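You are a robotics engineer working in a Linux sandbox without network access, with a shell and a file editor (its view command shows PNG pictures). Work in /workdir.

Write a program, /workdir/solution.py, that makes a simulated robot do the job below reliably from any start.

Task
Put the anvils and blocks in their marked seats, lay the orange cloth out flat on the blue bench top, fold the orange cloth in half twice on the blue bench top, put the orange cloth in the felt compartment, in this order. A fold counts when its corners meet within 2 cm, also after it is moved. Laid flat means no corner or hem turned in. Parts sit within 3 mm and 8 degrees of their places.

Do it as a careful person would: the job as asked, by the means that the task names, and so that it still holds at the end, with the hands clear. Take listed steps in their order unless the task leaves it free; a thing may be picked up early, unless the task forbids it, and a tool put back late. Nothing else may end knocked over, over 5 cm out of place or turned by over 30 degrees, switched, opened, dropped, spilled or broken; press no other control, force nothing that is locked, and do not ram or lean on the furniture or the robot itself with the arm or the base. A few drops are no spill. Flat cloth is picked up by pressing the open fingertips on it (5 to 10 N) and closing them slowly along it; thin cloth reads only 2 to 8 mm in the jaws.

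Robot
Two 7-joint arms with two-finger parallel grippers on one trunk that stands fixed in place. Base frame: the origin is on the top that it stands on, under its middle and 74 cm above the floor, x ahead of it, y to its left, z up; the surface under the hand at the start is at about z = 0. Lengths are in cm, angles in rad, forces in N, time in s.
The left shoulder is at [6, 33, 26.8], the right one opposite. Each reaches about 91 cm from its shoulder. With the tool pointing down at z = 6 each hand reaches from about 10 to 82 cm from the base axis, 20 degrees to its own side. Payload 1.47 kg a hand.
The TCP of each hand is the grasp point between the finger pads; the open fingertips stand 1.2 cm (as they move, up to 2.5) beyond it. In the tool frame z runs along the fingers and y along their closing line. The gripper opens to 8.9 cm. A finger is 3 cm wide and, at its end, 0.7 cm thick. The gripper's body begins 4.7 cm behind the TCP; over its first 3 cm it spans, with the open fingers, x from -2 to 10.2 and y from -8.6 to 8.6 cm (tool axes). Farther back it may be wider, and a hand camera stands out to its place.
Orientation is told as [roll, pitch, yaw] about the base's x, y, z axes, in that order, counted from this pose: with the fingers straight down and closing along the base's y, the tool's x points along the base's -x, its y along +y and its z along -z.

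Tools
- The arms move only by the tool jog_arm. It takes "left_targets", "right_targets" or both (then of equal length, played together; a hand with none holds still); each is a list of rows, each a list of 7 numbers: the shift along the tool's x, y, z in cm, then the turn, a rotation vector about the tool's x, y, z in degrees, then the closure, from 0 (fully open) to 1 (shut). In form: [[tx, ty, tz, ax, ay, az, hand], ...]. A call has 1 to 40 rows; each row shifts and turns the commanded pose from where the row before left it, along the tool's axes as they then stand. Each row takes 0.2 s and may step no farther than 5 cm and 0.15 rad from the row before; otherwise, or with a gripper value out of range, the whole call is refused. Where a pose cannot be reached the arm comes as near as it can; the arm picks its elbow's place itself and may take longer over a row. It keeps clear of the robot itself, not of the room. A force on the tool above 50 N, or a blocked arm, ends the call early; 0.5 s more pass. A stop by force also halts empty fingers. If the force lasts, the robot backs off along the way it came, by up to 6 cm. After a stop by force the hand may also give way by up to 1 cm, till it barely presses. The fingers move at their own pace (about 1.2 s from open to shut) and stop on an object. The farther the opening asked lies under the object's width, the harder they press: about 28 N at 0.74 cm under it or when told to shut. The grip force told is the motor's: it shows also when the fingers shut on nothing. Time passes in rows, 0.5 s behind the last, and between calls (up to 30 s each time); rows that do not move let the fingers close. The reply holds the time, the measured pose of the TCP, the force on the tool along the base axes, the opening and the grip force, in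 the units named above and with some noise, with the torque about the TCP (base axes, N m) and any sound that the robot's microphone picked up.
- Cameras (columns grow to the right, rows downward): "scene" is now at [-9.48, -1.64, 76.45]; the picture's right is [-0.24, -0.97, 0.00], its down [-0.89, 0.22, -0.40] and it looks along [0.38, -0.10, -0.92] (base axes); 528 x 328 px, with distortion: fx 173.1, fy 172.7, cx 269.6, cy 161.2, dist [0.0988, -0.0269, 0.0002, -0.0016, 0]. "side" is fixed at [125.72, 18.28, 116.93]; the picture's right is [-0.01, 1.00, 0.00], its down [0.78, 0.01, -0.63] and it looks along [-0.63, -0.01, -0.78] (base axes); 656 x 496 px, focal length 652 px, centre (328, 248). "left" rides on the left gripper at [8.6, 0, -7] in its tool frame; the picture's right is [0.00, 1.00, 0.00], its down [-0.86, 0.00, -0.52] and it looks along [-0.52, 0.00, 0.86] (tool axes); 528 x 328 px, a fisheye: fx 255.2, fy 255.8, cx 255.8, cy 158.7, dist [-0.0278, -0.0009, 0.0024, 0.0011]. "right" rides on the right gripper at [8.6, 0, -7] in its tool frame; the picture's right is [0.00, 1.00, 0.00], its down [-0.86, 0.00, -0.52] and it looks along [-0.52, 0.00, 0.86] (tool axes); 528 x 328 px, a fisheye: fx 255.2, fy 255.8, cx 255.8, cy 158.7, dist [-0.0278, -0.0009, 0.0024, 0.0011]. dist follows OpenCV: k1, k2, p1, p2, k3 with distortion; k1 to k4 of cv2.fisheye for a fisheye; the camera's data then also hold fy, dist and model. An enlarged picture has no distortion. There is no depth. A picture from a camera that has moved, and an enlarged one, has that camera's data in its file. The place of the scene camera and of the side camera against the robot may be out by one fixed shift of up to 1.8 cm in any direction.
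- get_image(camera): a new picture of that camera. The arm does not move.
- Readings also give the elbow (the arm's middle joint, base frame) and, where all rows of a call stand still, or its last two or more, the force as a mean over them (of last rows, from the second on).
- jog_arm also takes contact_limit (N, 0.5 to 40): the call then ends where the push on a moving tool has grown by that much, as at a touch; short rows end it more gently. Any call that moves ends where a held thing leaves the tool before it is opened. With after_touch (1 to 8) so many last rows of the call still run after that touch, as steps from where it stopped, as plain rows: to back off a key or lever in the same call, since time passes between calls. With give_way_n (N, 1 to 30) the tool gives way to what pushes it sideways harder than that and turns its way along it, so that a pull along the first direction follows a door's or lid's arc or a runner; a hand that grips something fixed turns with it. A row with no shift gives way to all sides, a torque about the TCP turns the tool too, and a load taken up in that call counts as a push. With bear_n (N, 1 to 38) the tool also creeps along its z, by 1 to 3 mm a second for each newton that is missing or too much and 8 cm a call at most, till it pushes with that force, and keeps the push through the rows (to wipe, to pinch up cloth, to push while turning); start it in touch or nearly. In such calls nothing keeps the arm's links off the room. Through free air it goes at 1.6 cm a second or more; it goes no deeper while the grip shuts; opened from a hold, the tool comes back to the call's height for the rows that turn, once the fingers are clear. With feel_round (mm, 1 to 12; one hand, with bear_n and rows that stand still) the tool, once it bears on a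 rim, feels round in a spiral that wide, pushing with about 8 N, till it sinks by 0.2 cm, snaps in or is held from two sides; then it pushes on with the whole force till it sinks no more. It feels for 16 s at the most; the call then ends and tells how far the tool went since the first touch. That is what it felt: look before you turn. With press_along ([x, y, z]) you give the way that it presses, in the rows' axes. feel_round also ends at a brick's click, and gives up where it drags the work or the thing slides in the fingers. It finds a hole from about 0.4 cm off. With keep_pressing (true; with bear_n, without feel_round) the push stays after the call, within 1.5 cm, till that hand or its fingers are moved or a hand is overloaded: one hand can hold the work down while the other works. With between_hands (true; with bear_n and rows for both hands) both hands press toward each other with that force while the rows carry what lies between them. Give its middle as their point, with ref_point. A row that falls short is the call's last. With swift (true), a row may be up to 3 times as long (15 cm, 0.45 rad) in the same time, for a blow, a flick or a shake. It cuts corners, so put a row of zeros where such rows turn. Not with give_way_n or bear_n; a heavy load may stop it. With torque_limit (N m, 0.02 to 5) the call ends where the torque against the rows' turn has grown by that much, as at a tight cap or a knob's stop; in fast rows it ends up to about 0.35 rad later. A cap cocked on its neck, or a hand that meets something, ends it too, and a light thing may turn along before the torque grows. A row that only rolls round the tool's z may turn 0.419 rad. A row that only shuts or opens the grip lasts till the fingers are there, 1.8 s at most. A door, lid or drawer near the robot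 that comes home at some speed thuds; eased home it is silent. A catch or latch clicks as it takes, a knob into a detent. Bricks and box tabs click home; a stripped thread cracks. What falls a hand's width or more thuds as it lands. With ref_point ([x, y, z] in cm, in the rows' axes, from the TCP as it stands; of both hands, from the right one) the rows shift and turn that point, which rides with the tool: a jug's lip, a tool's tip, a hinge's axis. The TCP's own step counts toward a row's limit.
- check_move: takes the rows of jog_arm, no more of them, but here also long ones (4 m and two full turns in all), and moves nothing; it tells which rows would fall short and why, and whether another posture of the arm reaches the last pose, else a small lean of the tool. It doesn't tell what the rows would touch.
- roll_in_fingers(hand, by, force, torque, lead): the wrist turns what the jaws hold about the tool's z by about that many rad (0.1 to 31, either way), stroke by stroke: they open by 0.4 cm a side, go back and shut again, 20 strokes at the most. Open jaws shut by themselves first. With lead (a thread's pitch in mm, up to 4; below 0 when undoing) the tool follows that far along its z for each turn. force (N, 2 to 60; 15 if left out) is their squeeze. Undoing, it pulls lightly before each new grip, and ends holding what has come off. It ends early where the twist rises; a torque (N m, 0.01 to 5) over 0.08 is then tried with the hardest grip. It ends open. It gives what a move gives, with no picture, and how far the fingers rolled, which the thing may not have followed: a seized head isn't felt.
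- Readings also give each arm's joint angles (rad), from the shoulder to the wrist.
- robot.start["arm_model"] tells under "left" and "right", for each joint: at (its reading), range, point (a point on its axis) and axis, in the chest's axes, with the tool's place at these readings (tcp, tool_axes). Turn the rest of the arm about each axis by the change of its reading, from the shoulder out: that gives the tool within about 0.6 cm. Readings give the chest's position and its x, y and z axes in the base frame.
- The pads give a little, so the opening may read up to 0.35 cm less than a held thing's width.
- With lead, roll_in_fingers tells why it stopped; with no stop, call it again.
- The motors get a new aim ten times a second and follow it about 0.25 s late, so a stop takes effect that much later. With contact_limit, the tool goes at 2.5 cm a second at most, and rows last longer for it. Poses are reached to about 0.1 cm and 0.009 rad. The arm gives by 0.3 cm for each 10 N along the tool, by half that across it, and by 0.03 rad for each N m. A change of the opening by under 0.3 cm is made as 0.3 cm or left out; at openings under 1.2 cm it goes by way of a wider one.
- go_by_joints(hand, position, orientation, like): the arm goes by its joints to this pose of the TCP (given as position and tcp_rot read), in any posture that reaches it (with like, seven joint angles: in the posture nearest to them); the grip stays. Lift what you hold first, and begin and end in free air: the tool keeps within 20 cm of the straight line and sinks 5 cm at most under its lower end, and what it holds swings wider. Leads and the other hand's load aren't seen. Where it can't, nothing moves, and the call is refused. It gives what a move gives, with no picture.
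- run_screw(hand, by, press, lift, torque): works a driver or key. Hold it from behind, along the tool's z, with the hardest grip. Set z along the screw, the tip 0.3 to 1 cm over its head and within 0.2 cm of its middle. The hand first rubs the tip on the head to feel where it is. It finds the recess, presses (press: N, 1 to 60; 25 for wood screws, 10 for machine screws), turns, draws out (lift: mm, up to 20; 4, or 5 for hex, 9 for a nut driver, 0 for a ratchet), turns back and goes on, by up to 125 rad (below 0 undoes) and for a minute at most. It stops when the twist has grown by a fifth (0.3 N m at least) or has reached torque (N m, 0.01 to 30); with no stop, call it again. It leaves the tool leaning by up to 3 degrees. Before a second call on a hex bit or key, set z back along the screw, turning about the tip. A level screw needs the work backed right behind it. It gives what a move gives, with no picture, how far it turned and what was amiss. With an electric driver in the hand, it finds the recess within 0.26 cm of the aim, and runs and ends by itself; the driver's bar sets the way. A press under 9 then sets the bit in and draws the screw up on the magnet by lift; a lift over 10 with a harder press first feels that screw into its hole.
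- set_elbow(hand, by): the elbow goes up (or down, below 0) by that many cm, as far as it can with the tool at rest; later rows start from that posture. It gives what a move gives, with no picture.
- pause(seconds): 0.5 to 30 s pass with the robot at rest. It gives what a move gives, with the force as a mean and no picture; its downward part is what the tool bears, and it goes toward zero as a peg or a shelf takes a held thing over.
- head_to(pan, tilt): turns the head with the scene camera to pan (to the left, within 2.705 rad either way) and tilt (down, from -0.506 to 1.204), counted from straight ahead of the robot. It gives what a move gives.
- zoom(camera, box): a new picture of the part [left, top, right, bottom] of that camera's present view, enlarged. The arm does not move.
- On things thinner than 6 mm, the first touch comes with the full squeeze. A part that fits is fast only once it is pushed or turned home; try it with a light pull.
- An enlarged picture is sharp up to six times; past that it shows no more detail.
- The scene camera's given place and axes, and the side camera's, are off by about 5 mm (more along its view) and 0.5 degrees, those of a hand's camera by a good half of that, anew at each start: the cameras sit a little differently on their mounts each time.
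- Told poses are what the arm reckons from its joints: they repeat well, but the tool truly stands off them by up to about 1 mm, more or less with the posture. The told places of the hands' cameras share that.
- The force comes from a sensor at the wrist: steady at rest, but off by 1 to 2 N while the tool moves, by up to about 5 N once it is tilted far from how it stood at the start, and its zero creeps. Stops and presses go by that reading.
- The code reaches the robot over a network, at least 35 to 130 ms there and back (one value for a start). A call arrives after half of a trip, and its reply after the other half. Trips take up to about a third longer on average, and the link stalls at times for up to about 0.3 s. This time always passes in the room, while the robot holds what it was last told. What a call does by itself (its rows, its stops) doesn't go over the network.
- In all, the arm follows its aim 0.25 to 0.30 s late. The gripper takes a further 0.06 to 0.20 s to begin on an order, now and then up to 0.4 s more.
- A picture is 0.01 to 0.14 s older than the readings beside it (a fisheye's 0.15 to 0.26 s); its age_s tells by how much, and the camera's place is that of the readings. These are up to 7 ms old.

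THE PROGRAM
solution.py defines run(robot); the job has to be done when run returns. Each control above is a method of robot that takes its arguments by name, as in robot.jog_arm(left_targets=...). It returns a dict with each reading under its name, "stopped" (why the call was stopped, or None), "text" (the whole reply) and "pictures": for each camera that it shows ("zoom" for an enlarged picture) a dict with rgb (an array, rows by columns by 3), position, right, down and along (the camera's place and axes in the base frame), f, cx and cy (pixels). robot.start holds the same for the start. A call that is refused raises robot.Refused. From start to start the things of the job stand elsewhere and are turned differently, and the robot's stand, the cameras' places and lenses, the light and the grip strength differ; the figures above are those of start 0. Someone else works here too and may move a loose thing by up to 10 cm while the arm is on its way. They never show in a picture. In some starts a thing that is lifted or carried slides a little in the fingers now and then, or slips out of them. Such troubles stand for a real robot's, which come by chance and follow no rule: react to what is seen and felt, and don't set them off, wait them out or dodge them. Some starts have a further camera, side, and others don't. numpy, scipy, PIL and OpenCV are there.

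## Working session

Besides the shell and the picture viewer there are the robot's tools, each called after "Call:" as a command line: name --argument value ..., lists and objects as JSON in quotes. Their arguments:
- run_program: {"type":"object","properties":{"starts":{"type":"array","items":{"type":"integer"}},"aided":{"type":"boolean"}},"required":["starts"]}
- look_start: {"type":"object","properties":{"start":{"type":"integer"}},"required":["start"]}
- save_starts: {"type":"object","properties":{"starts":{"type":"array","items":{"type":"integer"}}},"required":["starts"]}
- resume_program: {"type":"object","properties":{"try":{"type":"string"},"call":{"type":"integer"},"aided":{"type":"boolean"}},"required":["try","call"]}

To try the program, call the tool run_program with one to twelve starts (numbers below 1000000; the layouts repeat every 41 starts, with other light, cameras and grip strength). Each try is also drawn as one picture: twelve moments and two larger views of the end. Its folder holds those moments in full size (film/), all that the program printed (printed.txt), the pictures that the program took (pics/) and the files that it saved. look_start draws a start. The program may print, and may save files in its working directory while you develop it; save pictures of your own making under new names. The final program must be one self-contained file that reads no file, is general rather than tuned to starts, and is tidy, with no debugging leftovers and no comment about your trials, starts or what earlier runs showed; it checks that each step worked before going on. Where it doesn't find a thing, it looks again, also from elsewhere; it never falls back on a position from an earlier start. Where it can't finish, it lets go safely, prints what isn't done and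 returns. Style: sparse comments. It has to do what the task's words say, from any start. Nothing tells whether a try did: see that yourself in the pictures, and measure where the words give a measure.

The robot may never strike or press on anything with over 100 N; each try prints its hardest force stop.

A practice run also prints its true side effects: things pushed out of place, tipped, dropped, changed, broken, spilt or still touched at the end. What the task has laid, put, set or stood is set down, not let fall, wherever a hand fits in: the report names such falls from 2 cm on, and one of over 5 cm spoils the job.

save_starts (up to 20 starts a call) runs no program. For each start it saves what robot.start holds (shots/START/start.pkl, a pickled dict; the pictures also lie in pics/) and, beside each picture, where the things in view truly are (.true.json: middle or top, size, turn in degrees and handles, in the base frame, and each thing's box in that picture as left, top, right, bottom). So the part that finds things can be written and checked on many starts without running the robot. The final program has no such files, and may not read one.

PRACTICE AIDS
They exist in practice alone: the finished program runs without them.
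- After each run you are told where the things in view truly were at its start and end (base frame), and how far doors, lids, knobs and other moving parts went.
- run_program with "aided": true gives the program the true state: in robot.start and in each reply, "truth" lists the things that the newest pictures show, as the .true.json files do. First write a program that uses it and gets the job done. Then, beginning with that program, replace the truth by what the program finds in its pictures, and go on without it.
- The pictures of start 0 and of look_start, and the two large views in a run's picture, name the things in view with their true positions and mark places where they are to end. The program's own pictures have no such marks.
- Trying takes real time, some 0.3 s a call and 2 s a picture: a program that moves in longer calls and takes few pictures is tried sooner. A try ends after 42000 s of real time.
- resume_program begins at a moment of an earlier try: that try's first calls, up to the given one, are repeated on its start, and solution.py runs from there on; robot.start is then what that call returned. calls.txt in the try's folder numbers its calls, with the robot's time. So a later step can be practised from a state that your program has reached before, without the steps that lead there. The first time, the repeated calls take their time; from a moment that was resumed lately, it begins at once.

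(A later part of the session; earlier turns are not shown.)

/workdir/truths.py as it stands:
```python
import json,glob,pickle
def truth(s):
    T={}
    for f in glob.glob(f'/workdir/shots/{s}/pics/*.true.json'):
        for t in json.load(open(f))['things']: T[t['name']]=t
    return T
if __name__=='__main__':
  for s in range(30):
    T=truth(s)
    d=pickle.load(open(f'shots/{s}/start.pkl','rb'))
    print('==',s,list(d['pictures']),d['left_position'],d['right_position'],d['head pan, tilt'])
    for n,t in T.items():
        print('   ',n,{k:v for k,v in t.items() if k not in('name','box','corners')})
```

View /workdir/pics/side0.png

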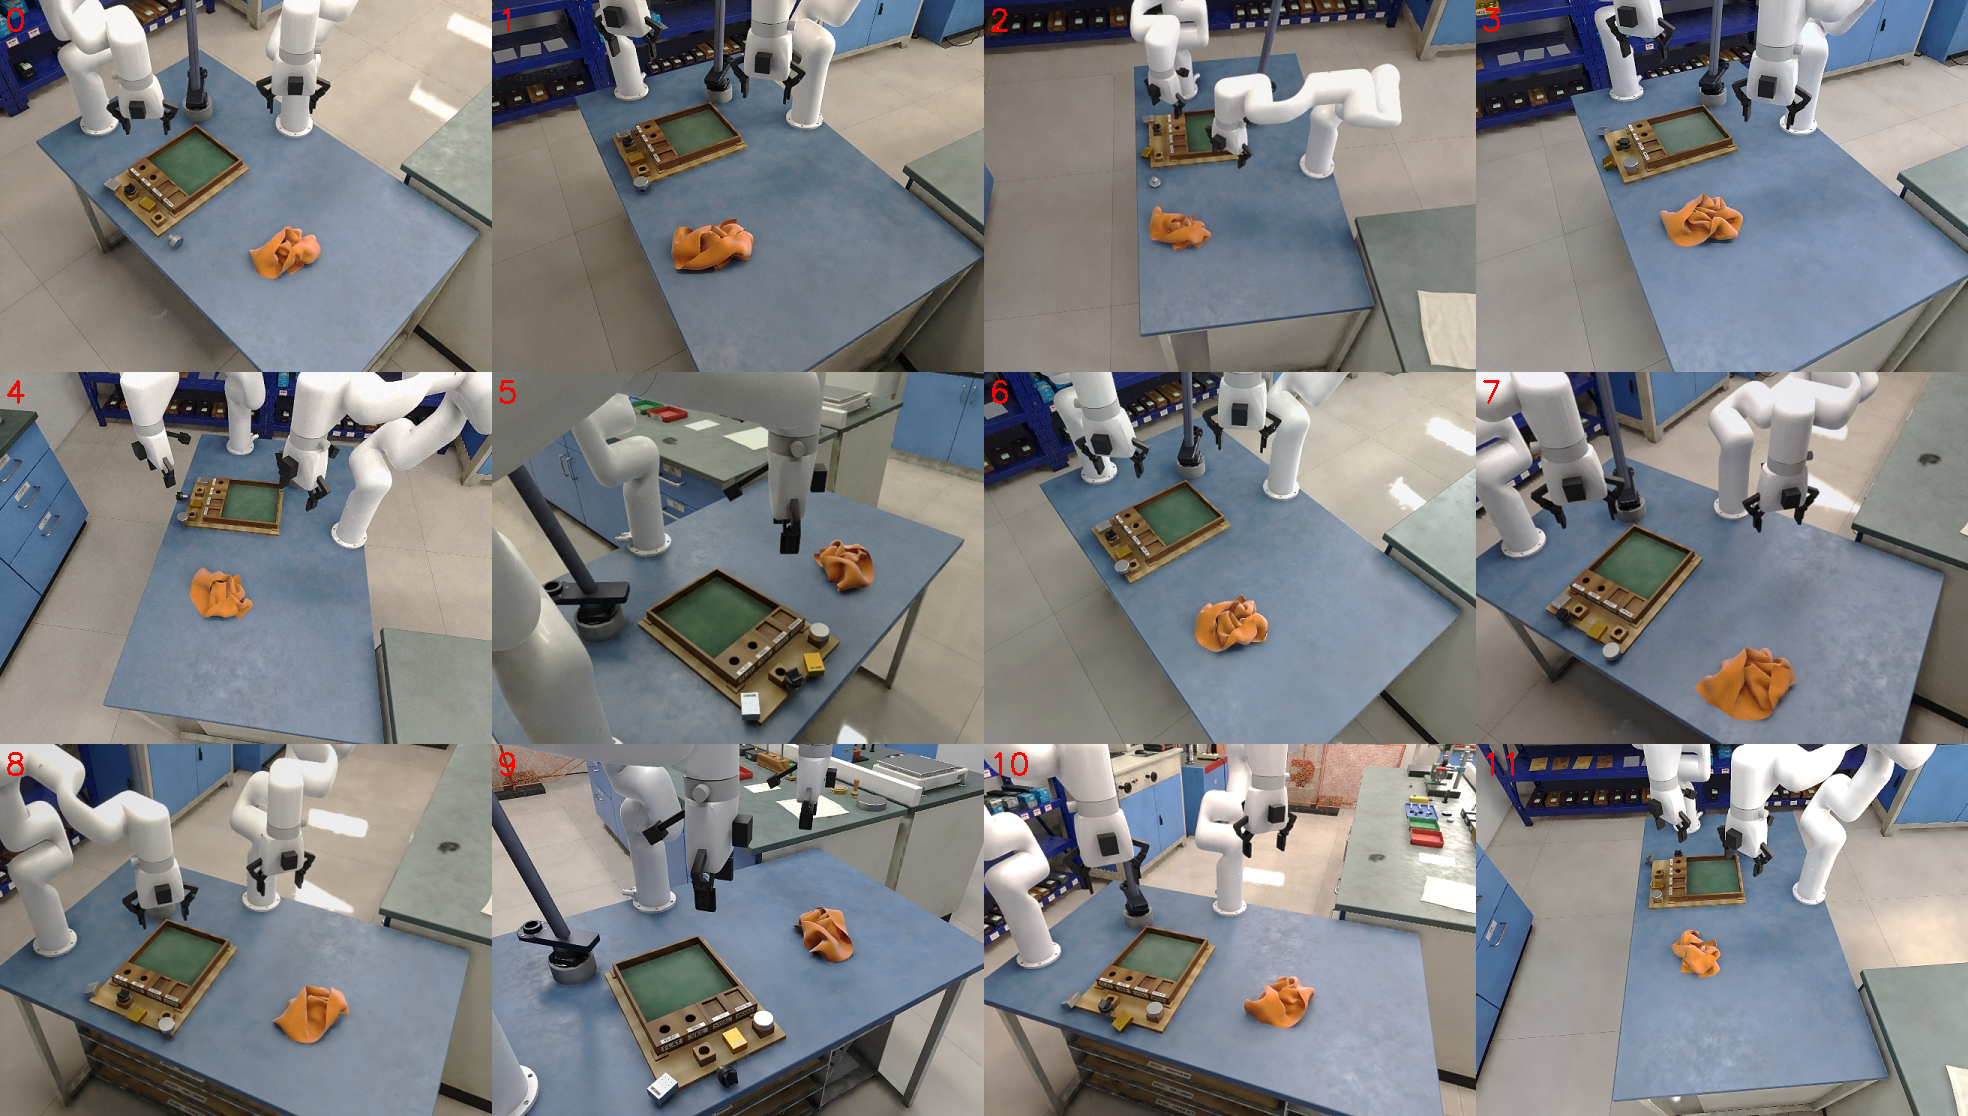

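```bash
cd /workdir && cat > tab.py <<'E'
from truths import *
import numpy as np,os
for s in sorted(int(x) for x in os.listdir('shots')):
    T=truth(s)
    c=T['anvil case']; o=np.array(c['centre'][:2]); a=np.radians(c['yaw'])
    R=np.array([[np.cos(a),np.sin(a)],[-np.sin(a),np.cos(a)]])
    out=f"{s:2d} case {o} {c['yaw']} |"
    for n in ['flat anvil','vee anvil','steel hardness block','brass hardness block']:
        if n not in T: out+=' MISSING |'; continue
        t=T[n]; p=R@(np.array(t['centre'][:2])-o)
        out+=f" {n[0]} {p[0]:5.1f} {p[1]:5.1f} {t['centre'][2]:3.1f} y{(t['yaw']-c['yaw']+180)%360-180:4.0f} t{t['tilt']:3d} |"
    p=R@(np.array(T['orange cloth']['centre'][:2])-o)
    b=R@(np.array(T['blue bench top']['top'][:2])-o)
    print(out,p.round(1),b.round(1), [k for k in T if k not in ['flat anvil','vee anvil','steel hardness block','brass hardness block','orange cloth','blue bench top','felt compartment','anvil case','anvil case work board']])
E
python3 tab.py
```

```text
 0 case [27.6 -1.5] 45.0 | f  17.8 -19.2 2.0 y  96 t 90 | v  -3.5 -18.2 3.5 y   0 t  0 | s -10.0 -20.4 2.1 y -78 t  0 | b   3.0 -17.1 2.1 y -80 t  0 | [42.1  1.1] [15.1  9.1] []
 1 case [27.6 -1.5] 45.0 | f  14.1 -20.2 1.8 y  78 t  0 | v  -3.5 -18.2 3.5 y   0 t  0 | s -10.0 -18.2 2.1 y   0 t  0 | b   3.0 -18.2 2.1 y   0 t  0 | [ 42.6 -11. ] [15.1  9.1] []
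 2 case [20.6 -8.6] 45.0 | f  20.4 -20.1 1.8 y-132 t180 | v  -3.5 -18.0 3.5 y   0 t  0 | s -10.2 -21.2 2.1 y-172 t  0 | b   6.6 -22.4 1.8 y-127 t 21 | [ 42.1 -12. ] [15.   9.2] []
 3 case [27.6 -1.5] 45.0 | f   9.5 -18.2 3.2 y   0 t  0 | v  -0.7 -17.1 3.4 y  69 t  6 | s -13.9 -20.7 1.8 y-128 t 21 | b   2.9 -23.3 1.5 y  84 t 24 | [35.9 -7. ] [15.1  9.1] []
 4 case [27.6 -1.5] 45.0 | f  12.2 -20.8 3.0 y-122 t  5 | v  -1.0 -24.9 1.6 y-158 t 69 | s -10.0 -18.2 2.1 y   0 t  0 | b   3.0 -18.2 2.1 y   0 t  0 | [40.2 -1.3] [15.1  9.1] []
 5 case [27.6 -1.5] 45.0 | f   9.5 -18.2 3.2 y   0 t  0 | v  -3.3 -21.0 3.4 y 163 t  6 | s -12.2 -18.2 2.1 y 135 t  0 | b   3.3 -21.2 2.1 y -42 t  0 | [37.7 -7.1] [15.1  9.1] []
 6 case [27.6 -1.5] 45.0 | f   9.0 -20.9 3.0 y  20 t  6 | v  -3.5 -18.2 3.5 y   0 t  0 | s -10.0 -18.2 2.1 y   0 t  0 | b   3.0 -18.2 2.1 y   0 t  0 | [41.1 -6.3] [15.1  9.1] []
 7 case [27.6 -1.5] 45.0 | f  11.2 -22.7 1.8 y -33 t  0 | v  -4.9 -21.4 3.4 y -95 t 18 | s -10.0 -18.2 2.1 y   0 t  0 | b   4.2 -20.0 2.1 y-175 t  0 | [ 43.3 -10.8] [15.1  9.1] []
 8 case [27.6 -1.5] 45.0 | f  11.6 -20.9 3.0 y  24 t  6 | v  -3.5 -18.2 3.5 y   0 t  0 | s -14.1 -18.2 1.7 y-157 t 22 | b   2.1 -20.5 2.1 y 178 t  0 | [42.6  2.3] [15.1  9.1] []
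 9 case [27.6 -1.5] 45.0 | f   9.5 -18.2 3.2 y   0 t  0 | v  -1.8 -23.5 1.6 y -91 t 69 | s -12.8 -20.7 2.1 y -71 t  0 | b   3.0 -18.2 2.1 y   0 t  0 | [41.4  2.1] [15.1  9.1] []
10 case [27.6 -1.5] 45.0 | f   9.5 -18.2 3.2 y   0 t  0 | v  -2.6 -21.0 3.4 y  98 t  6 | s -14.4 -20.6 1.5 y   2 t 27 | b   2.8 -22.4 1.8 y -16 t 22 | [38.6 -1.4] [15.1  9.1] []
11 case [27.6 -1.5] 45.0 | f   9.5 -18.2 3.2 y   0 t  0 | v -14.2 -10.5 2.1 y   1 t  0 | s -13.3 -22.5 1.6 y-101 t 30 | b   3.0 -18.2 2.1 y   0 t  0 | [34.6 -4.5] [15.1  9.1] []
12 case [24.1 -5. ] 45.0 | f -12.7 -19.0 3.0 y -97 t  0 | v  -3.5 -18.1 3.5 y   0 t  0 | s -15.0 -11.2 1.5 y   9 t 24 | b   3.0 -18.1 2.1 y   0 t  0 | [36.8 -4.2] [15.   9.1] []
13 case [27.6 -1.5] 45.0 | f  12.9 -22.6 1.8 y -80 t  0 | v  -7.1 -21.3 3.3 y-150 t  0 | s -14.6 -19.2 1.6 y-112 t 17 | b   3.5 -20.4 2.1 y  94 t  0 | [37.6  1.1] [15.1  9.1] []
14 case [27.6 -1.5] 45.0 | f   9.5 -18.2 3.2 y   0 t  0 | v  -3.5 -18.2 3.5 y   0 t  0 | s -11.3 -22.9 1.6 y 176 t 20 | b   3.0 -18.2 2.1 y   0 t  0 | [41.8 -7.7] [15.1  9.1] []
15 case [27.6 -1.5] 45.0 | f  14.8 -20.2 1.7 y  28 t 67 | v  -3.5 -18.2 3.5 y   0 t  0 | s -10.0 -18.2 2.1 y   0 t  0 | b   3.0 -18.2 2.1 y   0 t  0 | [38.7 -6.6] [15.1  9.1] []
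16 case [27.6 -1.5] 45.0 | f  12.5 -22.4 1.8 y-124 t  0 | v  -3.5 -18.2 3.5 y   0 t  0 | s  -9.3 -22.8 1.7 y-121 t 19 | b   3.0 -18.2 2.1 y   0 t  0 | [45.7 -5.9] [15.1  9.1] []
17 case [27.6 -1.5] 45.0 | f  12.5 -18.3 3.0 y-124 t  6 | v  -3.5 -18.2 3.5 y   0 t  0 | s -14.0 -19.9 1.8 y-139 t 21 | b   3.0 -18.2 2.1 y   0 t  0 | [40.6  2. ] [15.1  9.1] []
18 case [27.6 -1.5] 45.0 | f  12.3 -22.6 1.8 y -70 t  0 | v  -3.5 -18.2 3.5 y   0 t  0 | s -12.5 -21.0 2.1 y 118 t  0 | b   6.1 -20.2 2.1 y  -7 t  0 | [36.9  0.3] [15.1  9.1] []
19 case [27.6 -1.5] 45.0 | f  12.3 -18.7 3.0 y  28 t  6 | v  -3.5 -18.2 3.5 y   0 t  0 | s -11.3 -17.8 2.1 y 118 t  0 | b   3.0 -18.2 2.1 y   0 t  0 | [43.3 -9.1] [15.1  9.1] []
20 case [27.6 -1.5] 45.0 | f  12.5 -22.6 1.8 y 123 t  0 | v  -3.9 -21.0 3.4 y -55 t  6 | s -12.4 -23.0 1.6 y 122 t 18 | b   3.0 -18.2 2.1 y   0 t  0 | [37.5 -1.1] [15.1  9.1] []
21 case [27.6 -1.5] 45.0 | f   9.4 -23.1 1.7 y  30 t 67 | v  -3.5 -18.2 3.5 y   0 t  0 | s -10.0 -20.9 2.1 y-151 t  0 | b   3.0 -18.2 2.1 y   0 t  0 | [38.5 -4. ] [15.1  9.1] []
22 case [20.6 -8.6] 45.0 | f  12.4 -23.1 1.6 y  17 t 62 | v  -3.5 -18.0 3.5 y   0 t  0 | s -10.8 -18.7 2.1 y -33 t  0 | b   4.5 -21.2 2.1 y  -6 t  0 | [39.  -4.9] [15.   9.2] []
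23 case [27.6 -1.5] 45.0 | f  12.5 -21.1 3.0 y -86 t  2 | v  -3.5 -18.2 3.5 y   0 t  0 | s -12.8 -18.0 2.1 y-140 t  0 | b  -1.0 -23.8 0.9 y -95 t  0 | [38.5 -6.2] [15.1  9.1] []
24 case [27.6 -1.5] 45.0 | f   9.3 -24.5 1.6 y  -4 t 62 | v  -3.5 -18.2 3.5 y   0 t  0 | s  -9.3 -19.7 2.1 y 121 t  0 | b   3.0 -18.2 2.1 y   0 t  0 | [40.4 -2.3] [15.1  9.1] []
25 case [27.6 -1.5] 45.0 | f  14.4 -16.1 1.8 y  93 t  0 | v  -2.3 -22.6 2.1 y  12 t  0 | s -14.5 -18.2 1.7 y-135 t 17 | b   3.0 -18.2 2.1 y   0 t  0 | [38.7 -3. ] [15.1  9.1] []
26 case [27.6 -1.5] 45.0 | f   9.5 -18.2 3.2 y   0 t  0 | v  -3.5 -18.2 3.5 y   0 t  0 | s -11.7 -22.7 1.7 y   6 t 21 | b   3.0 -18.2 2.1 y   0 t  0 | [39.7  2.6] [15.1  9.1] []
27 case [27.6 -1.5] 45.0 | f  12.4 -18.2 3.0 y  85 t  6 | v  -3.5 -18.2 3.5 y   0 t  0 | s -10.0 -18.2 2.1 y   0 t  0 | b   3.7 -21.0 2.1 y 101 t  0 | [41.6 -8.6] [15.1  9.1] []
28 case [27.6 -1.5] 45.0 | f  14.4 -18.0 1.8 y -76 t  0 | v  -3.5 -18.2 3.5 y   0 t  0 | s  -9.7 -22.4 1.8 y -52 t 21 | b   3.0 -18.2 2.1 y   0 t  0 | [35.1 -7.6] [15.1  9.1] []
29 case [27.6 -1.5] 45.0 | f   9.4 -20.9 3.0 y -44 t  6 | v  -3.5 -18.2 3.5 y   0 t  0 | s -12.1 -22.7 1.6 y -90 t 28 | b   3.0 -18.2 2.1 y   0 t  0 | [39.7  3. ] [15.1  9.1] []
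```

```bash
mkdir -p /workdir/src && cd /workdir && cat > solution.py <<'E'
import numpy as np, cv2, time
from scipy.spatial.transform import Rotation as Rot
R0=np.diag([-1.,1,-1])
def pose(r,h):
    return np.array(r[h+'_position'],float), Rot.from_euler('xyz',r[h+'_tcp_rot']).as_matrix()@R0
def rows(p,R,q,S,g,step=4.,turn=.12):
    rv=Rot.from_matrix(R.T@S).as_rotvec()
    n=int(max(1,np.ceil(np.linalg.norm(q-p)/step),np.ceil(np.linalg.norm(rv)/turn)))
    out=[]
    for i in range(n):
        Ri=R@Rot.from_rotvec(rv*i/n).as_matrix()
        out.append([*map(float,Ri.T@(q-p)/n),*map(float,np.degrees(rv/n)),g])
    return out
def ori(yaw,pitch=0):
    return Rot.from_euler('yz',[pitch,yaw],degrees=True).as_matrix()@R0
def run(robot):
    r=robot.start
    def go(h,q,S,g=0.):
        nonlocal r
        p,R=pose(r,h)
        t=time.time()
        r=robot.jog_arm(**{h+'_targets':rows(p,R,np.array(q,float),S,g)})
        print('go',q,time.time()-t,list(r['pictures'])); print(r['text'])
    def cam_at(h,c,yaw,pitch=31):
        S=ori(yaw,pitch)
        go(h,np.array(c)-S@[8.6,0,-7],S)
    print([k for k in dir(robot) if not k.startswith('_')])
    cam_at('right',[38,-12,32],-45)
    t=time.time(); x=robot.get_image(camera='right'); print(time.time()-t,x.keys(),x['text'])
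    for box in ([130,80,380,240],[130,100,260,220],[250,100,380,220]):
        t=time.time(); x=robot.zoom(camera='right',box=box); print(time.time()-t,x['text'],{k:(v if k!='rgb' else v.shape) for k,v in x['pictures']['zoom'].items()})
    cam_at('right',[26,0,22],-45,-15)
    x=robot.get_image(camera='right')
    for box in ([100,80,280,220],[240,80,420,220],[340,80,520,220]):
        x=robot.zoom(camera='right',box=box)
    cam_at('left',[57,29,40],0)
    x=robot.get_image(camera='left')
    x=robot.zoom(camera='left',box=[156,79,356,239])
    x=robot.zoom(camera='side',box=[130,220,260,340])
    x=robot.zoom(camera='side',box=[300,100,500,300])
    x=robot.get_image(camera='side')
E
```

```text
(no output)
```

Call:
run_program --starts '[0]' --aided true

```text
start 0: the program ran to its end; ended at 8 s after 16 calls; force stops 0; side effects: none; picture: runs/004_start0/film.png
truly, at the start (base frame, cm): flat anvil middle [53.8, -2.5, 2.0], turned 141.0 degrees; vee anvil middle [38.0, -16.8, 3.5], turned 45.0 degrees; steel hardness block middle [34.9, -23.0, 2.1], turned -33.0 degrees; brass hardness block middle [41.8, -11.5, 2.1], turned -35.0 degrees; orange cloth middle [56.6, 29.1, 2.4], its own corners [[48.1, 29.9, 1.1], [57.9, 37.5, 0.1], [52.5, 35.5, 2.9], [57.1, 18.5, 0.1]], 20% lying open; blue bench top top [31.8, 15.6, 0.0], turned 45.0 degrees; felt compartment top [25.6, 0.5, 1.8], turned 45.0 degrees; anvil case middle [27.6, -1.5, 2.7], turned 45.0 degrees; anvil case work board middle [30.1, -3.9, 1.7], turned 45.0 degrees
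truly, at the end (base frame, cm): flat anvil middle [53.8, -2.5, 2.0], turned 141.0 degrees; vee anvil middle [38.0, -16.8, 3.5], turned 45.0 degrees; steel hardness block middle [34.9, -23.0, 2.1], turned -33.0 degrees; brass hardness block middle [41.8, -11.5, 2.1], turned -35.0 degrees; orange cloth middle [56.6, 29.1, 2.4], its own corners [[48.1, 29.9, 1.1], [57.9, 37.5, 0.1], [52.5, 35.5, 2.9], [57.1, 18.5, 0.1]], 20% lying open; blue bench top top [31.8, 15.6, 0.0], turned 45.0 degrees; felt compartment top [25.6, 0.5, 1.8], turned 45.0 degrees; anvil case middle [27.6, -1.5, 2.7], turned 45.0 degrees; anvil case work board middle [30.1, -3.9, 1.7], turned 45.0 degrees
': (528, 528, 3)}
1.1985483169555664 3.62 times; it has an f, cx and cy of its own {'position': array([ 37.97, -12.  ,  31.89]), 'right': array([0.7058, 0.7084, 0.0036]), 'down': array([ 0.7084, -0.7058,  0.0018]), 'along': array([ 0.0038,  0.0013, -1.    ]), 'f': 923.3, 'cx': 512.3, 'cy': 258.5, 'age_s': 0.231, 'rgb': (528, 528, 3)}
1.0945749282836914 3.63 times; it has an f, cx and cy of its own {'position': array([ 37.96, -11.99,  31.89]), 'right': array([0.7055, 0.7087, 0.0037]), 'down': array([ 0.7087, -0.7055,  0.0021]), 'along': array([ 0.0041,  0.0012, -1.    ]), 'f': 926.7, 'cx': 21.2, 'cy': 258.2, 'age_s': 0.231, 'rgb': (528, 528, 3)}
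go [33.15499815 -7.15499815 17.464363  ] 4.775686740875244 []
time: 4.6
left_position: [36.88, 27.97, 35.98]
left_tcp_rot: [0.0, 0.0, 0.0]
left_ft_force: [0.1, -0.1, 0.0]
left_wrist_torque: [0.02, 0.02, 0.0]
left_width: 8.88
left_finger_force: 0.1
left_joint angles: [0.794, -0.628, -0.429, 2.159, -0.248, 1.567, -2.702]
left_elbow: [-1.8, 44.1, 53.32]
right_position: [33.26, -7.07, 17.43]
right_tcp_rot: [0.002, -0.264, -0.787]
right_ft_force: [-0.1, 0.6, 0.8]
right_wrist_torque: [-0.05, 0.0, 0.01]
right_width: 8.88
right_finger_force: 0.0
right_joint angles: [0.653, -0.232, 0.234, 2.452, -0.257, 0.955, -1.321]
right_elbow: [3.89, -33.11, 56.49]
right joints allow a turn about the tool's z of: [5.236, -1.745]
chest position: [-0.01, -0.01, 26.79]
chest axes: [[1.0, 0.0, 0.0], [0.0, 1.0, 0.0], [0.0, 0.0, 1.0]]
head pan, tilt: [-0.246, 1.162]
go [60.76637226 29.         29.57050145] 6.652181386947632 []
time: 7.7
left_position: [58.89, 28.93, 30.07]
left_tcp_rot: [-0.004, 0.501, 0.0]
left_ft_force: [-0.2, 0.3, 0.3]
left_wrist_torque: [-0.07, -0.03, -0.03]
left_width: 8.88
left_finger_force: 0.0
left_joint angles: [0.028, 0.887, 0.106, 0.497, -0.03, 2.258, -3.037]
left_elbow: [31.99, 31.7, 41.31]
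left hand out of reach, approached as far as the arm can: row 7 (row 7: joint 7 at its end (1 is at the shoulder); short by 1.9 cm and 0.035 rad)
right_position: [33.27, -7.12, 17.46]
right_tcp_rot: [0.0, -0.262, -0.785]
right_ft_force: [0.2, -0.1, 0.3]
right_wrist_torque: [0.03, 0.03, 0.0]
right_width: 8.88
right_finger_force: 0.0
right_joint angles: [0.653, -0.232, 0.232, 2.452, -0.255, 0.956, -1.326]
right_elbow: [3.78, -33.1, 56.5]
left joints allow a turn about the tool's z of: [0.0, -6.283]
chest position: [-0.01, -0.01, 26.79]
chest axes: [[1.0, 0.0, 0.0], [0.0, 1.0, 0.0], [0.0, 0.0, 1.0]]
head pan, tilt: [-0.246, 1.162]
```

```bash
cd /workdir/runs/004_start0 && ls . pics film && cat calls.txt | cut -c1-200 && head -30 printed.txt | cut -c1-400
```

```text
.:
calls.txt
film
film.png
pics
printed.txt
solution.py

film:
00_0s.png
01_0s.png
02_0s.png
03_5s.png
04_5s.png
05_5s.png
06_5s.png
07_5s.png
08_5s.png
09_8s.png
10_8s.png
11_8s.png

pics:
000_left.json
000_left.png
000_right.json
000_right.png
000_scene.json
000_scene.png
000_side.json
000_side.png
002_right.json
002_right.png
003_zoom.json
003_zoom.png
004_zoom.json
004_zoom.png
005_zoom.json
005_zoom.png
007_right.json
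007_right.png
008_zoom.json
008_zoom.png
009_zoom.json
009_zoom.png
011_zoom.json
011_zoom.png
013_left.json
013_left.png
014_zoom.json
014_zoom.png
015_zoom.json
015_zoom.png
016_zoom.json
016_zoom.png
017_side.json
017_side.png
1 2.2 s jog_arm
2 2.3 s get_image
3 2.4 s zoom
4 2.5 s zoom
5 2.6 s zoom
6 4.6 s jog_arm
7 4.7 s get_image
8 4.8 s zoom
9 5.0 s zoom
10 5.1 s zoom
11 7.7 s jog_arm
12 7.8 s get_image
13 7.8 s zoom
14 7.9 s zoom
15 8.0 s zoom
16 8.1 s get_image
['Refused', 'start']
go [ 40.66322737 -14.66322737  21.57050145] 5.516031265258789 []
time: 2.2
left_position: [36.88, 27.97, 35.98]
left_tcp_rot: [0.0, 0.0, 0.0]
left_ft_force: [0.1, 0.0, 0.0]
left_wrist_torque: [0.0, 0.01, 0.0]
left_width: 8.88
left_finger_force: 0.0
left_joint angles: [0.794, -0.628, -0.429, 2.159, -0.248, 1.566, -2.702]
left_elbow: [-1.8, 44.1, 53.32]
right_position: [40.63, -14.69, 21.6]
right_tcp_rot: [0.003, 0.543, -0.782]
right_ft_force: [-0.1, -0.3, -0.1]
right_wrist_torque: [0.02, 0.02, -0.03]
right_width: 8.88
right_finger_force: 0.1
right_joint angles: [0.522, -0.04, -0.293, 2.149, 0.456, 1.36, -2.3]
right_elbow: [10.09, -32.41, 56.31]
right joints allow a turn about the tool's z of: [5.236, -0.698]
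chest position: [-0.01, -0.01, 26.79]
chest axes: [[1.0, 0.0, 0.0], [0.0, 1.0, 0.0], [0.0, 0.0, 1.0]]
head pan, tilt: [-0.246, 1.162]
1.659327745437622 dict_keys(['stopped', 'text', 'taken', 'truth', 'pictures']) taken
1.0884592533111572 1.84 times; it has an f, cx and cy of its own {'position': array([ 37.97, -12.  ,  31.89]), 'right': array([0.7061, 0.7081, 0.0035]), 'down': array([ 0.7081, -0.7061,  0.0014]), 'along': array([ 0.0035,  0.0014, -1.    ]), 'f': 470.3, 'cx': 265.8, 'cy': 260.8, 'age_s': 0.242, 'rgb': (528, 528, 3)}
1.1985483169555664 3.62 times; it has an f, cx and cy of its own {'position': array([ 37.97, -12.  ,  31.89]), 'right': array([0.7058, 0.7084, 0.0036]), 'down': array([ 0.7084, -0.7058,  0.0018]), 'along': array([ 0.0038,  0.0013, -1.    ]), 'f': 923.3, 'cx': 512.3, 'cy': 258.5, 'age_s': 0.231, 'rgb': (528, 528, 3)}
1.0945749282836914 3.63 times; it has an f, cx and cy of its own {'position': array([ 37.96, -11.99,  31.89]), 'right': array([0.7055, 0.7087, 0.0037]), 'down': array([ 0.7087, -0.7055,  0.0021]), 'along': array([ 0.0041,  0.0012, -1.    ]), 'f': 926.7, 'cx': 21.2, 'cy': 258.2, 'age_s': 0.231, 'rgb': (528, 528, 3)}
go [33.15499815 -7.15499815 17.464363  ] 4.775686740875244 []
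time: 4.6
left_position: [36.88, 27.97, 35.98]
```

```bash
cd /workdir && cat > mont.py <<'E'
#!/usr/bin/env python3
import sys,cv2,numpy as np,os
def mont(files,out,cols=3,size=528,labels=None):
    ims=[]
    for i,f in enumerate(files):
        im=cv2.imread(f) if isinstance(f,str) else f
        s=size/max(im.shape[:2]); im=cv2.resize(im,None,fx=s,fy=s,interpolation=cv2.INTER_AREA if s<1 else cv2.INTER_CUBIC)
        lab=labels[i] if labels else (os.path.basename(f)[:-4] if isinstance(f,str) else str(i))
        cv2.putText(im,lab,(3,14),0,.5,(0,0,0),3); cv2.putText(im,lab,(3,14),0,.5,(0,255,255),1)
        ims.append(im)
    rows=[]
    for i in range(0,len(ims),cols):
        r=ims[i:i+cols]; h=max(x.shape[0] for x in r)
        row=np.zeros((h,size*cols,3),np.uint8)
        for j,x in enumerate(r): row[:x.shape[0],j*size:j*size+min(size,x.shape[1])]=x[:,:size]
        rows.append(row)
    cv2.imwrite(out,np.vstack(rows))
if __name__=='__main__':
    mont(sys.argv[3:],'/workdir/pics/m.png',int(sys.argv[1]),int(sys.argv[2]))
E
chmod +x mont.py; cd runs/004_start0/pics; /workdir/mont.py 3 528 003_zoom.png 004_zoom.png 005_zoom.png 008_zoom.png 009_zoom.png 011_zoom.png 014_zoom.png 015_zoom.png 016_zoom.png
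```

```text
(no output)
```

View /workdir/pics/m.png

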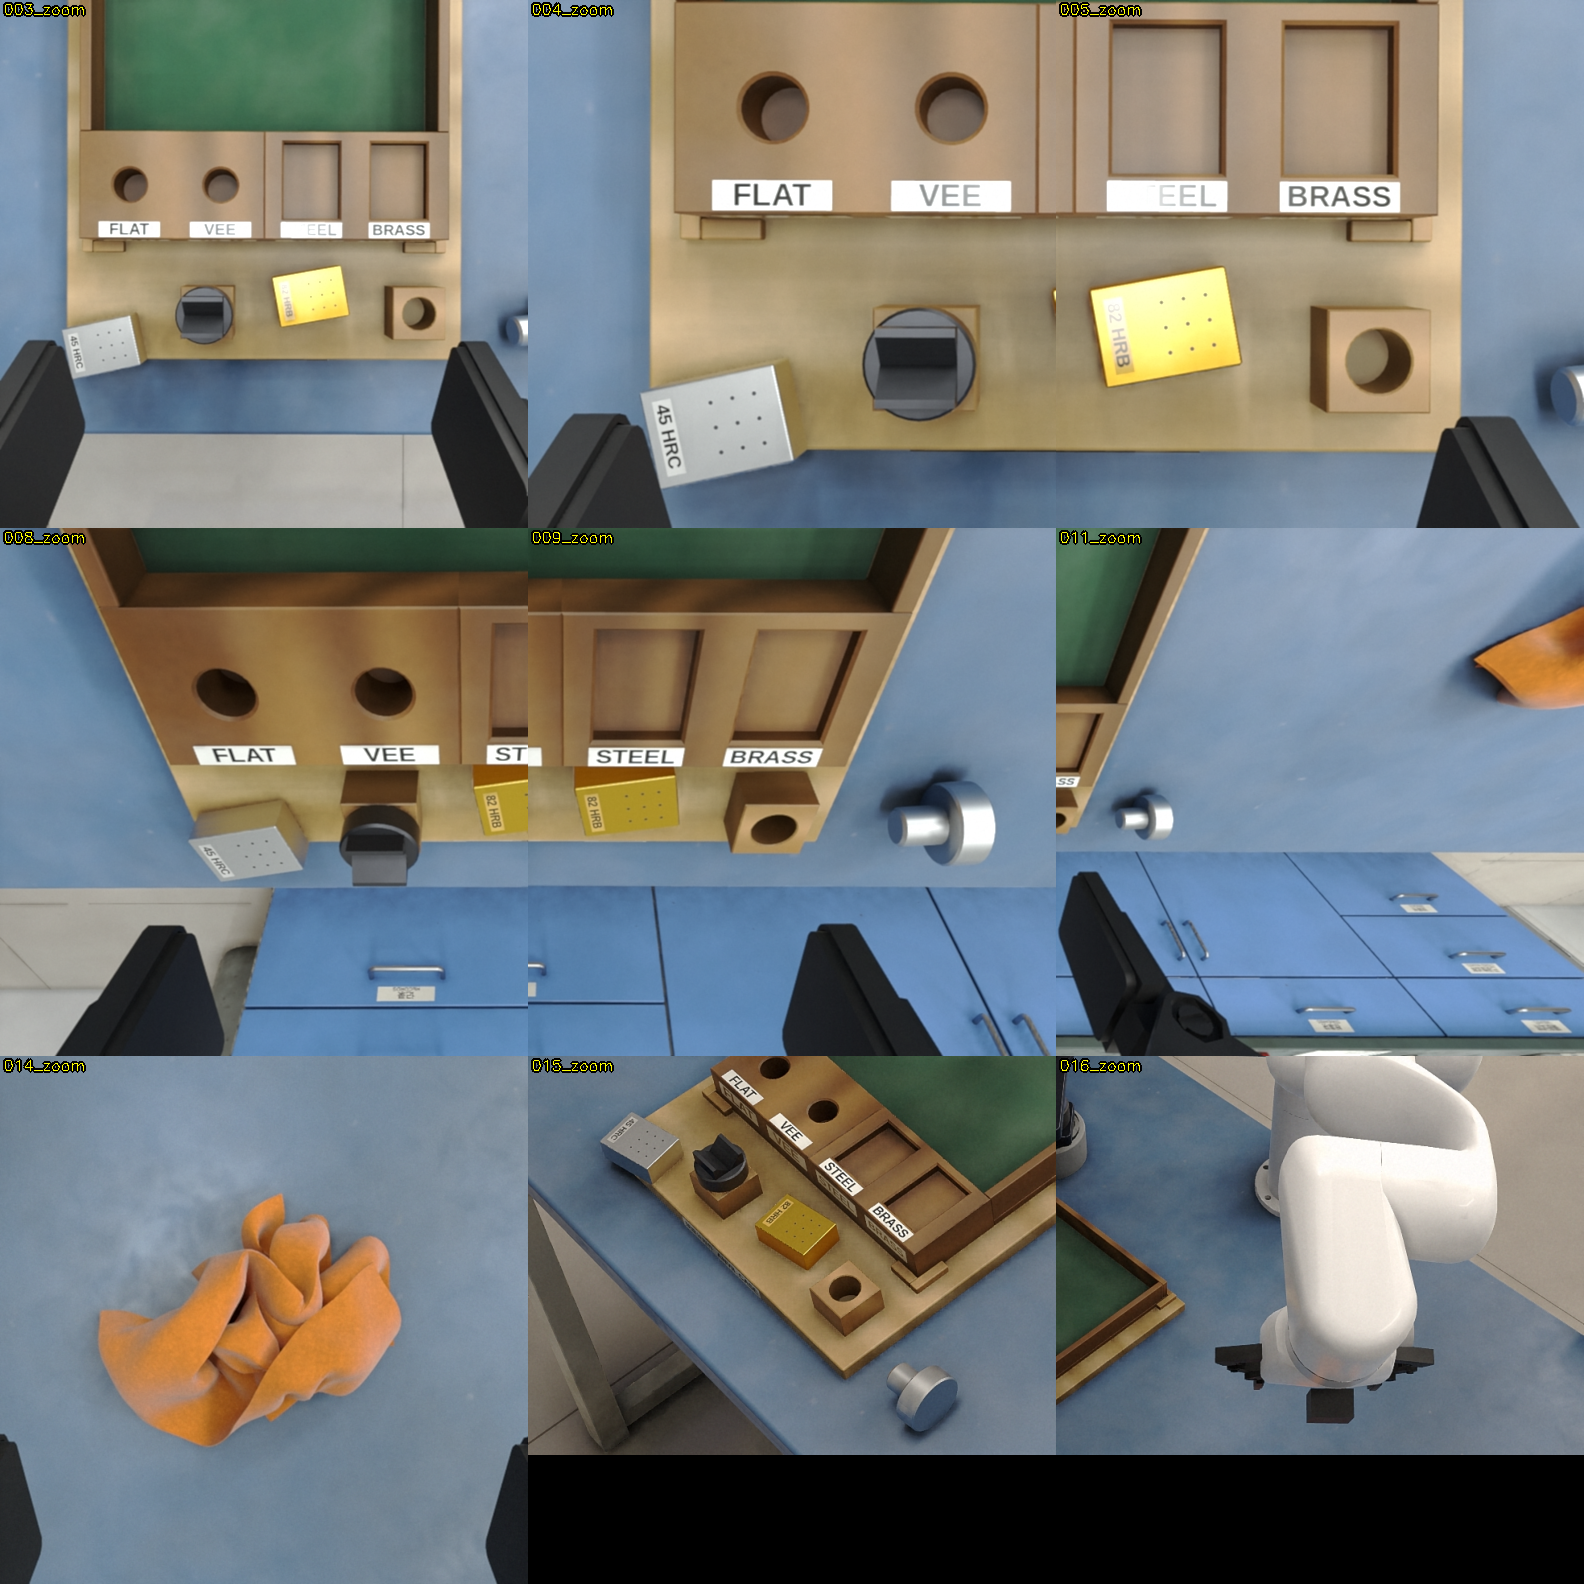

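```bash
cd /workdir
cat > src/base.py <<'E'
import cv2
import numpy as np
from scipy import ndimage
from scipy.optimize import least_squares
from scipy.spatial.transform import Rotation

HANDS = ("left", "right")
UP = np.array([0.0, 0.0, 1.0])
TOOL_DOWN = np.diag([-1.0, 1.0, -1.0])
CAMERA_AT = np.array([8.6, 0.0, -7.0])
CAMERA_TILT = np.radians(31.1)
FULL_OPEN = 8.9


class Trouble(Exception):
    """A step did not work out."""


def unit(v):
    v = np.asarray(v, float)
    return v / np.maximum(np.linalg.norm(v, axis=-1, keepdims=True), 1e-12)


def norm(v):
    return np.linalg.norm(v, axis=-1)


def turn(rotvec):
    return Rotation.from_rotvec(rotvec).as_matrix()


def rotvec(R):
    return Rotation.from_matrix(R).as_rotvec()


def heading(v):
    return np.arctan2(v[1], v[0])


def level(angle):
    return np.array([np.cos(angle), np.sin(angle), 0.0])


def wrap(angle):
    return (angle + np.pi) % (2 * np.pi) - np.pi


def at_height(p, z):
    return np.array([p[0], p[1], z], float)


class Pose:
    def __init__(self, p=(0, 0, 0), R=np.eye(3)):
        self.p, self.R = np.array(p, float), np.array(R, float)

    def __call__(self, points):
        return np.asarray(points, float) @ self.R.T + self.p

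    def __matmul__(self, other):
        return Pose(self(other.p), self.R @ other.R)

    def inv(self):
        return Pose(-self.R.T @ self.p, self.R.T)

    def shifted(self, by):
        return Pose(self.p + by, self.R)


def tip_reach(width):
    """How far the fingertips stand beyond the TCP; they swing on 5.5 cm links."""
    return np.sqrt(5.5 ** 2 - (3.55 - (FULL_OPEN - width) / 2) ** 2) - 3.0


def tool_axes(yaw, lean=(0, 0, 0)):
    """Tool turned by yaw, with its fingers leaning from straight down toward the level vector lean (rad)."""
    return turn(np.cross(lean, UP)) @ turn(UP * yaw) @ TOOL_DOWN


def yaw_and_lean(R):
    lean = unit(at_height(R[:, 2], 0)) * np.arccos(np.clip(-R[2, 2], -1, 1))
    return heading(-(turn(np.cross(lean, UP)).T @ R)[:, 0]), lean


class View:
    """A picture with its camera."""

    def __init__(self, picture, mount=Pose()):
        self.rgb = picture["rgb"]
        axes = np.array([picture["right"], picture["down"], picture["along"]], float).T
        self.told = Pose(picture["position"], Rotation.from_matrix(axes).as_matrix())
        self.pose = self.told @ mount
        self.f = np.array([picture["f"], picture.get("fy", picture["f"])], float)
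        self.centre = np.array([picture["cx"], picture["cy"]], float)
        self.size = np.array(self.rgb.shape[1::-1])
        self.lens = None
        if picture.get("model"):
            k = picture["dist"]
            if picture["model"] == "fisheye":
                a = np.linspace(0, 1.5, 400)
                self.lens = np.tan(a), a * (1 + k[0] * a ** 2 + k[1] * a ** 4 + k[2] * a ** 6 + k[3] * a ** 8)
            else:
                r = np.linspace(0, 1.9, 400)
                self.lens = r, np.maximum.accumulate(r * (1 + k[0] * r ** 2 + k[1] * r ** 4 + k[4] * r ** 6))

    def project(self, points):
        q = (np.asarray(points, float) - self.pose.p) @ self.pose.R
        xy = q[..., :2] / np.maximum(q[..., 2:], 1e-3)
        if self.lens:
            r = np.maximum(norm(xy), 1e-9)
            xy = xy * (np.interp(r, *self.lens, right=50) / r)[..., None]
        return xy * self.f + self.centre

    def rays(self, pixels):
        xy = (np.asarray(pixels, float) - self.centre) / self.f
        if self.lens:
            r = np.maximum(norm(xy), 1e-9)
            xy = xy * (np.interp(r, *self.lens[::-1]) / r)[..., None]
        return unit(np.concatenate([xy, np.ones_like(xy[..., :1])], -1) @ self.pose.R.T)

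    def on_level(self, pixels, z):
        d = self.rays(pixels)
        return self.pose.p + d * (z - self.pose.p[2]) / np.minimum(d[..., 2:], -1e-3)

    def inside(self, pixels, margin=0):
        return np.all((pixels >= margin) & (pixels <= self.size - 1 - margin), -1)


class Rig:
    """The two arms and their cameras, moved by poses in the base frame."""

    def __init__(self, robot):
        self.robot = robot
        self.state = dict(robot.start)
        self.opening = {h: self.width(h) if self.state[h + "_finger_force"] < 5 else 0.0 for h in HANDS}
        self.mount = {h: Pose() for h in (*HANDS, "scene", "side")}
        self.shoulder = {"left": np.array([6, 33, 26.8]), "right": np.array([6, -33, 26.8])}
        self.lens = {}

    def note(self, reply):
        self.state.update(reply)
        return reply

    def pose(self, hand):
        R = Rotation.from_euler("xyz", self.state[hand + "_tcp_rot"]).as_matrix() @ TOOL_DOWN
        return Pose(self.state[hand + "_position"], R)

    def width(self, hand):
        return self.state[hand + "_width"]

    def force(self, hand):
        return np.array(self.state[hand + "_ft_force"], float)

    def wrist_turn(self, hand, pose):
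        """The tool's yaw counted from the middle of the last joint's range."""
        return wrap(yaw_and_lean(pose.R)[0] - heading(pose([0, 0, -25]) - self.shoulder[hand]) - np.pi)

    def path(self, hand, goals, step, swing, counts=None):
        """Poses from the present one through the goals, never turning the wrist through its stop."""
        start = self.pose(hand)
        joint = self.state[hand + "_joint angles"][6] * (1 if hand == "left" else -1)
        twist = joint + wrap(self.wrist_turn(hand, start) - joint)
        legs = []
        for i, goal in enumerate(goals):
            (yaw0, lean0), (yaw1, lean1) = yaw_and_lean(start.R), yaw_and_lean(goal.R)
            spin = wrap(yaw1 - yaw0)
            change = self.wrist_turn(hand, goal) - twist
            if abs(spin) > 0.3 or norm(goal.p - start.p) > 15:
                spin = change + wrap(spin - change)
            twist += spin + wrap(change - spin)
            n = counts[i] if counts else int(max(1, np.ceil(norm(goal.p - start.p) / step),
                                                 np.ceil(np.hypot(spin, 1.3 * norm(lean1 - lean0)) / swing)))
            legs.append([Pose(start.p + (goal.p - start.p) * s, tool_axes(yaw0 + spin * s, lean0 + (lean1 - lean0) * s))
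                         for s in np.arange(1, n + 1) / n])
            start = goal
        return legs

    def rows(self, start, poses, openings):
        out = []
        for pose, opening in zip(poses, openings):
            step = start.inv() @ pose
            closure = float(np.clip(1 - opening / FULL_OPEN, 0, 1))
            out.append([*step.p.tolist(), *np.degrees(rotvec(step.R)).tolist(), closure])
            start = pose
        return out

    def move(self, goals, opening=None, step=4.0, swing=0.125, rest=0, **options):
        """Take each hand in goals through its poses, together; the openings change evenly on the way."""
        goals = {h: [g] if isinstance(g, Pose) else list(g) for h, g in goals.items()}
        counts = np.max([[len(leg) for leg in self.path(h, g, step, swing)] for h, g in goals.items()], 0).tolist()
        rows = {}
        for h, g in goals.items():
            poses = sum(self.path(h, g, step, swing, counts), [])
            end = self.opening[h] if opening is None else opening[h] if isinstance(opening, dict) else opening
            openings = np.linspace(self.opening[h], end, len(poses) + 1)[1:].tolist()
            rows[h] = self.rows(self.pose(h), poses + poses[-1:] * rest, openings + [end] * rest)
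            self.opening[h] = end
        for i in range(0, sum(counts) + rest, 40):
            reply = self.note(self.robot.jog_arm(**{h + "_targets": r[i:i + 40] for h, r in rows.items()}, **options))
            if reply["stopped"]:
                break
        return reply

    def grip(self, hands, opening, rows=1, rest=0, **options):
        hands = [hands] if isinstance(hands, str) else hands
        targets = {}
        for h in hands:
            openings = np.linspace(self.opening[h], opening, rows + 1)[1:].tolist() + [opening] * rest
            targets[h + "_targets"] = self.rows(Pose(), [Pose()] * len(openings), openings)
            self.opening[h] = opening
        return self.note(self.robot.jog_arm(**targets, **options))

    def picture(self, camera):
        picture = self.note(self.robot.get_image(camera=camera))["pictures"][camera]
        view = View(picture, self.mount[camera])
        if camera in HANDS:
            self.lens[camera] = View(picture)
            self.lens[camera].pose = self.pose(camera).inv() @ view.told
        return view

    def close_up(self, hand, point, radius):
        """An enlarged picture of a ball round the point."""
        if hand not in self.lens:
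            self.picture(hand)
        lens = self.lens[hand]
        q = self.pose(hand).inv()(point)
        half = min(lens.f[0] * np.arctan(radius / norm(q - lens.pose.p)), lens.size[1] / 2 - 1)
        middle = np.clip(lens.project(q), half, lens.size - 1 - half)
        box = np.round([*(middle - half), *(middle + half)]).astype(int).tolist()
        return View(self.note(self.robot.zoom(camera=hand, box=box))["pictures"]["zoom"], self.mount[hand])


def camera_pose(target, distance, yaw, slant=0.0):
    """Tool pose whose camera looks at target, heading yaw, slant rad up from straight down."""
    R = tool_axes(yaw, level(yaw) * (slant - CAMERA_TILT))
    sight = level(yaw) * np.sin(slant) - UP * np.cos(slant)
    return Pose(np.asarray(target) - sight * distance - R @ CAMERA_AT, R)


def tips_at(point, R, width=0.0):
    return Pose(np.asarray(point) - R[:, 2] * tip_reach(width), R)
E
cat > src/exp1.py <<'E'
import time
np.set_printoptions(precision=3,suppress=True,linewidth=200)
def T(rig,name):
    return [t for t in rig.state['truth'] if t['name']==name][0]
def run(robot):
    rig=Rig(robot); t0=time.time()
    def show(tag,h,r=None):
        s=rig.state
        extra=[l for l in s['text'].split('\n') if not l.startswith(('left_','right_','chest','head','time'))]
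        print(tag,round(time.time()-t0),s['time'],s[h+'_position'],s[h+'_tcp_rot'],s[h+'_ft_force'],s[h+'_width'],s[h+'_finger_force'],s[h+'_joint angles'],s['stopped'],extra)
    c=np.array(T(rig,'orange cloth')['own_corners']); cen=np.array(T(rig,'orange cloth')['centre'])
    h='left'
    G=Pose([40,45,6],tool_axes(np.radians(150)))
    r=robot.check_move(left_targets=rig.rows(rig.pose(h),sum(rig.path(h,[G,Pose([90,45,6],G.R)],30,1.),[]),[5]*40)); print(r)
    r=robot.check_move(left_targets=rig.rows(rig.pose(h),sum(rig.path(h,[G],30,1.),[]),[5]*40)); print({k:v for k,v in r.items() if k!='truth'})
    rig.move({h:G}); show('go',h)
    print(list(rig.state))
    for i in range(3):
        rig.grip(h,8.9); show('still',h)
    for w in (8.9,4,0):
        rig.grip(h,w); show('grip',h)
        rig.move({h:Pose([40,45,tip_reach(w)+.5],G.R)});show('near',h)
        rig.move({h:Pose([40,45,0],G.R)},step=.15,contact_limit=3); show(f'touch {w} {tip_reach(w):.2f}',h)
        rig.grip(h,w,rows=3); show('still',h)
        rig.move({h:Pose([40,45,4],G.R)})
    rig.move({h:Pose([40,45,14],G.R)})
    d=unit(at_height(cen-c[3],0))
    R=tool_axes(heading(d)+np.pi/2)
    p=at_height(c[3]+d*1.5,0)
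    rig.move({h:[tips_at(p+UP*12,R,5),tips_at(p+UP*3,R,5)]},opening=5); show('above',h)
    rig.close_up(h,p,6)
    rig.move({h:tips_at(p-UP*.5,R,5)},step=.3,contact_limit=4); show('touch',h)
    rig.grip(h,0,rows=10,rest=3,bear_n=6); show('pinch',h)
    rig.close_up(h,p,6)
    rig.move({h:tips_at(p+UP*10,R)},step=2); show('lift',h)
    rig.close_up(h,p+UP*10,6)
    rig.move({h:tips_at([48,22,52],R)},step=3); show('lift',h)
    rig.picture('side'); print(T(rig,'orange cloth'))
    rig.picture('scene'); rig.picture('left')
    rig.move({'right':camera_pose([48,22,27],45,np.radians(75),np.radians(80))}); show('r','right')
    for k in range(4):
        rig.close_up('right',[48,22,27],30); print(T(rig,'orange cloth'))
        rig.move({h:tips_at([48,22,52],tool_axes(heading(d)+np.pi/2+(k+1)*.6))}); show('turn',h)
    rig.picture('side'); print(T(rig,'orange cloth'))
E
cat src/base.py src/exp1.py > solution.py
```

```text
(no output)
```

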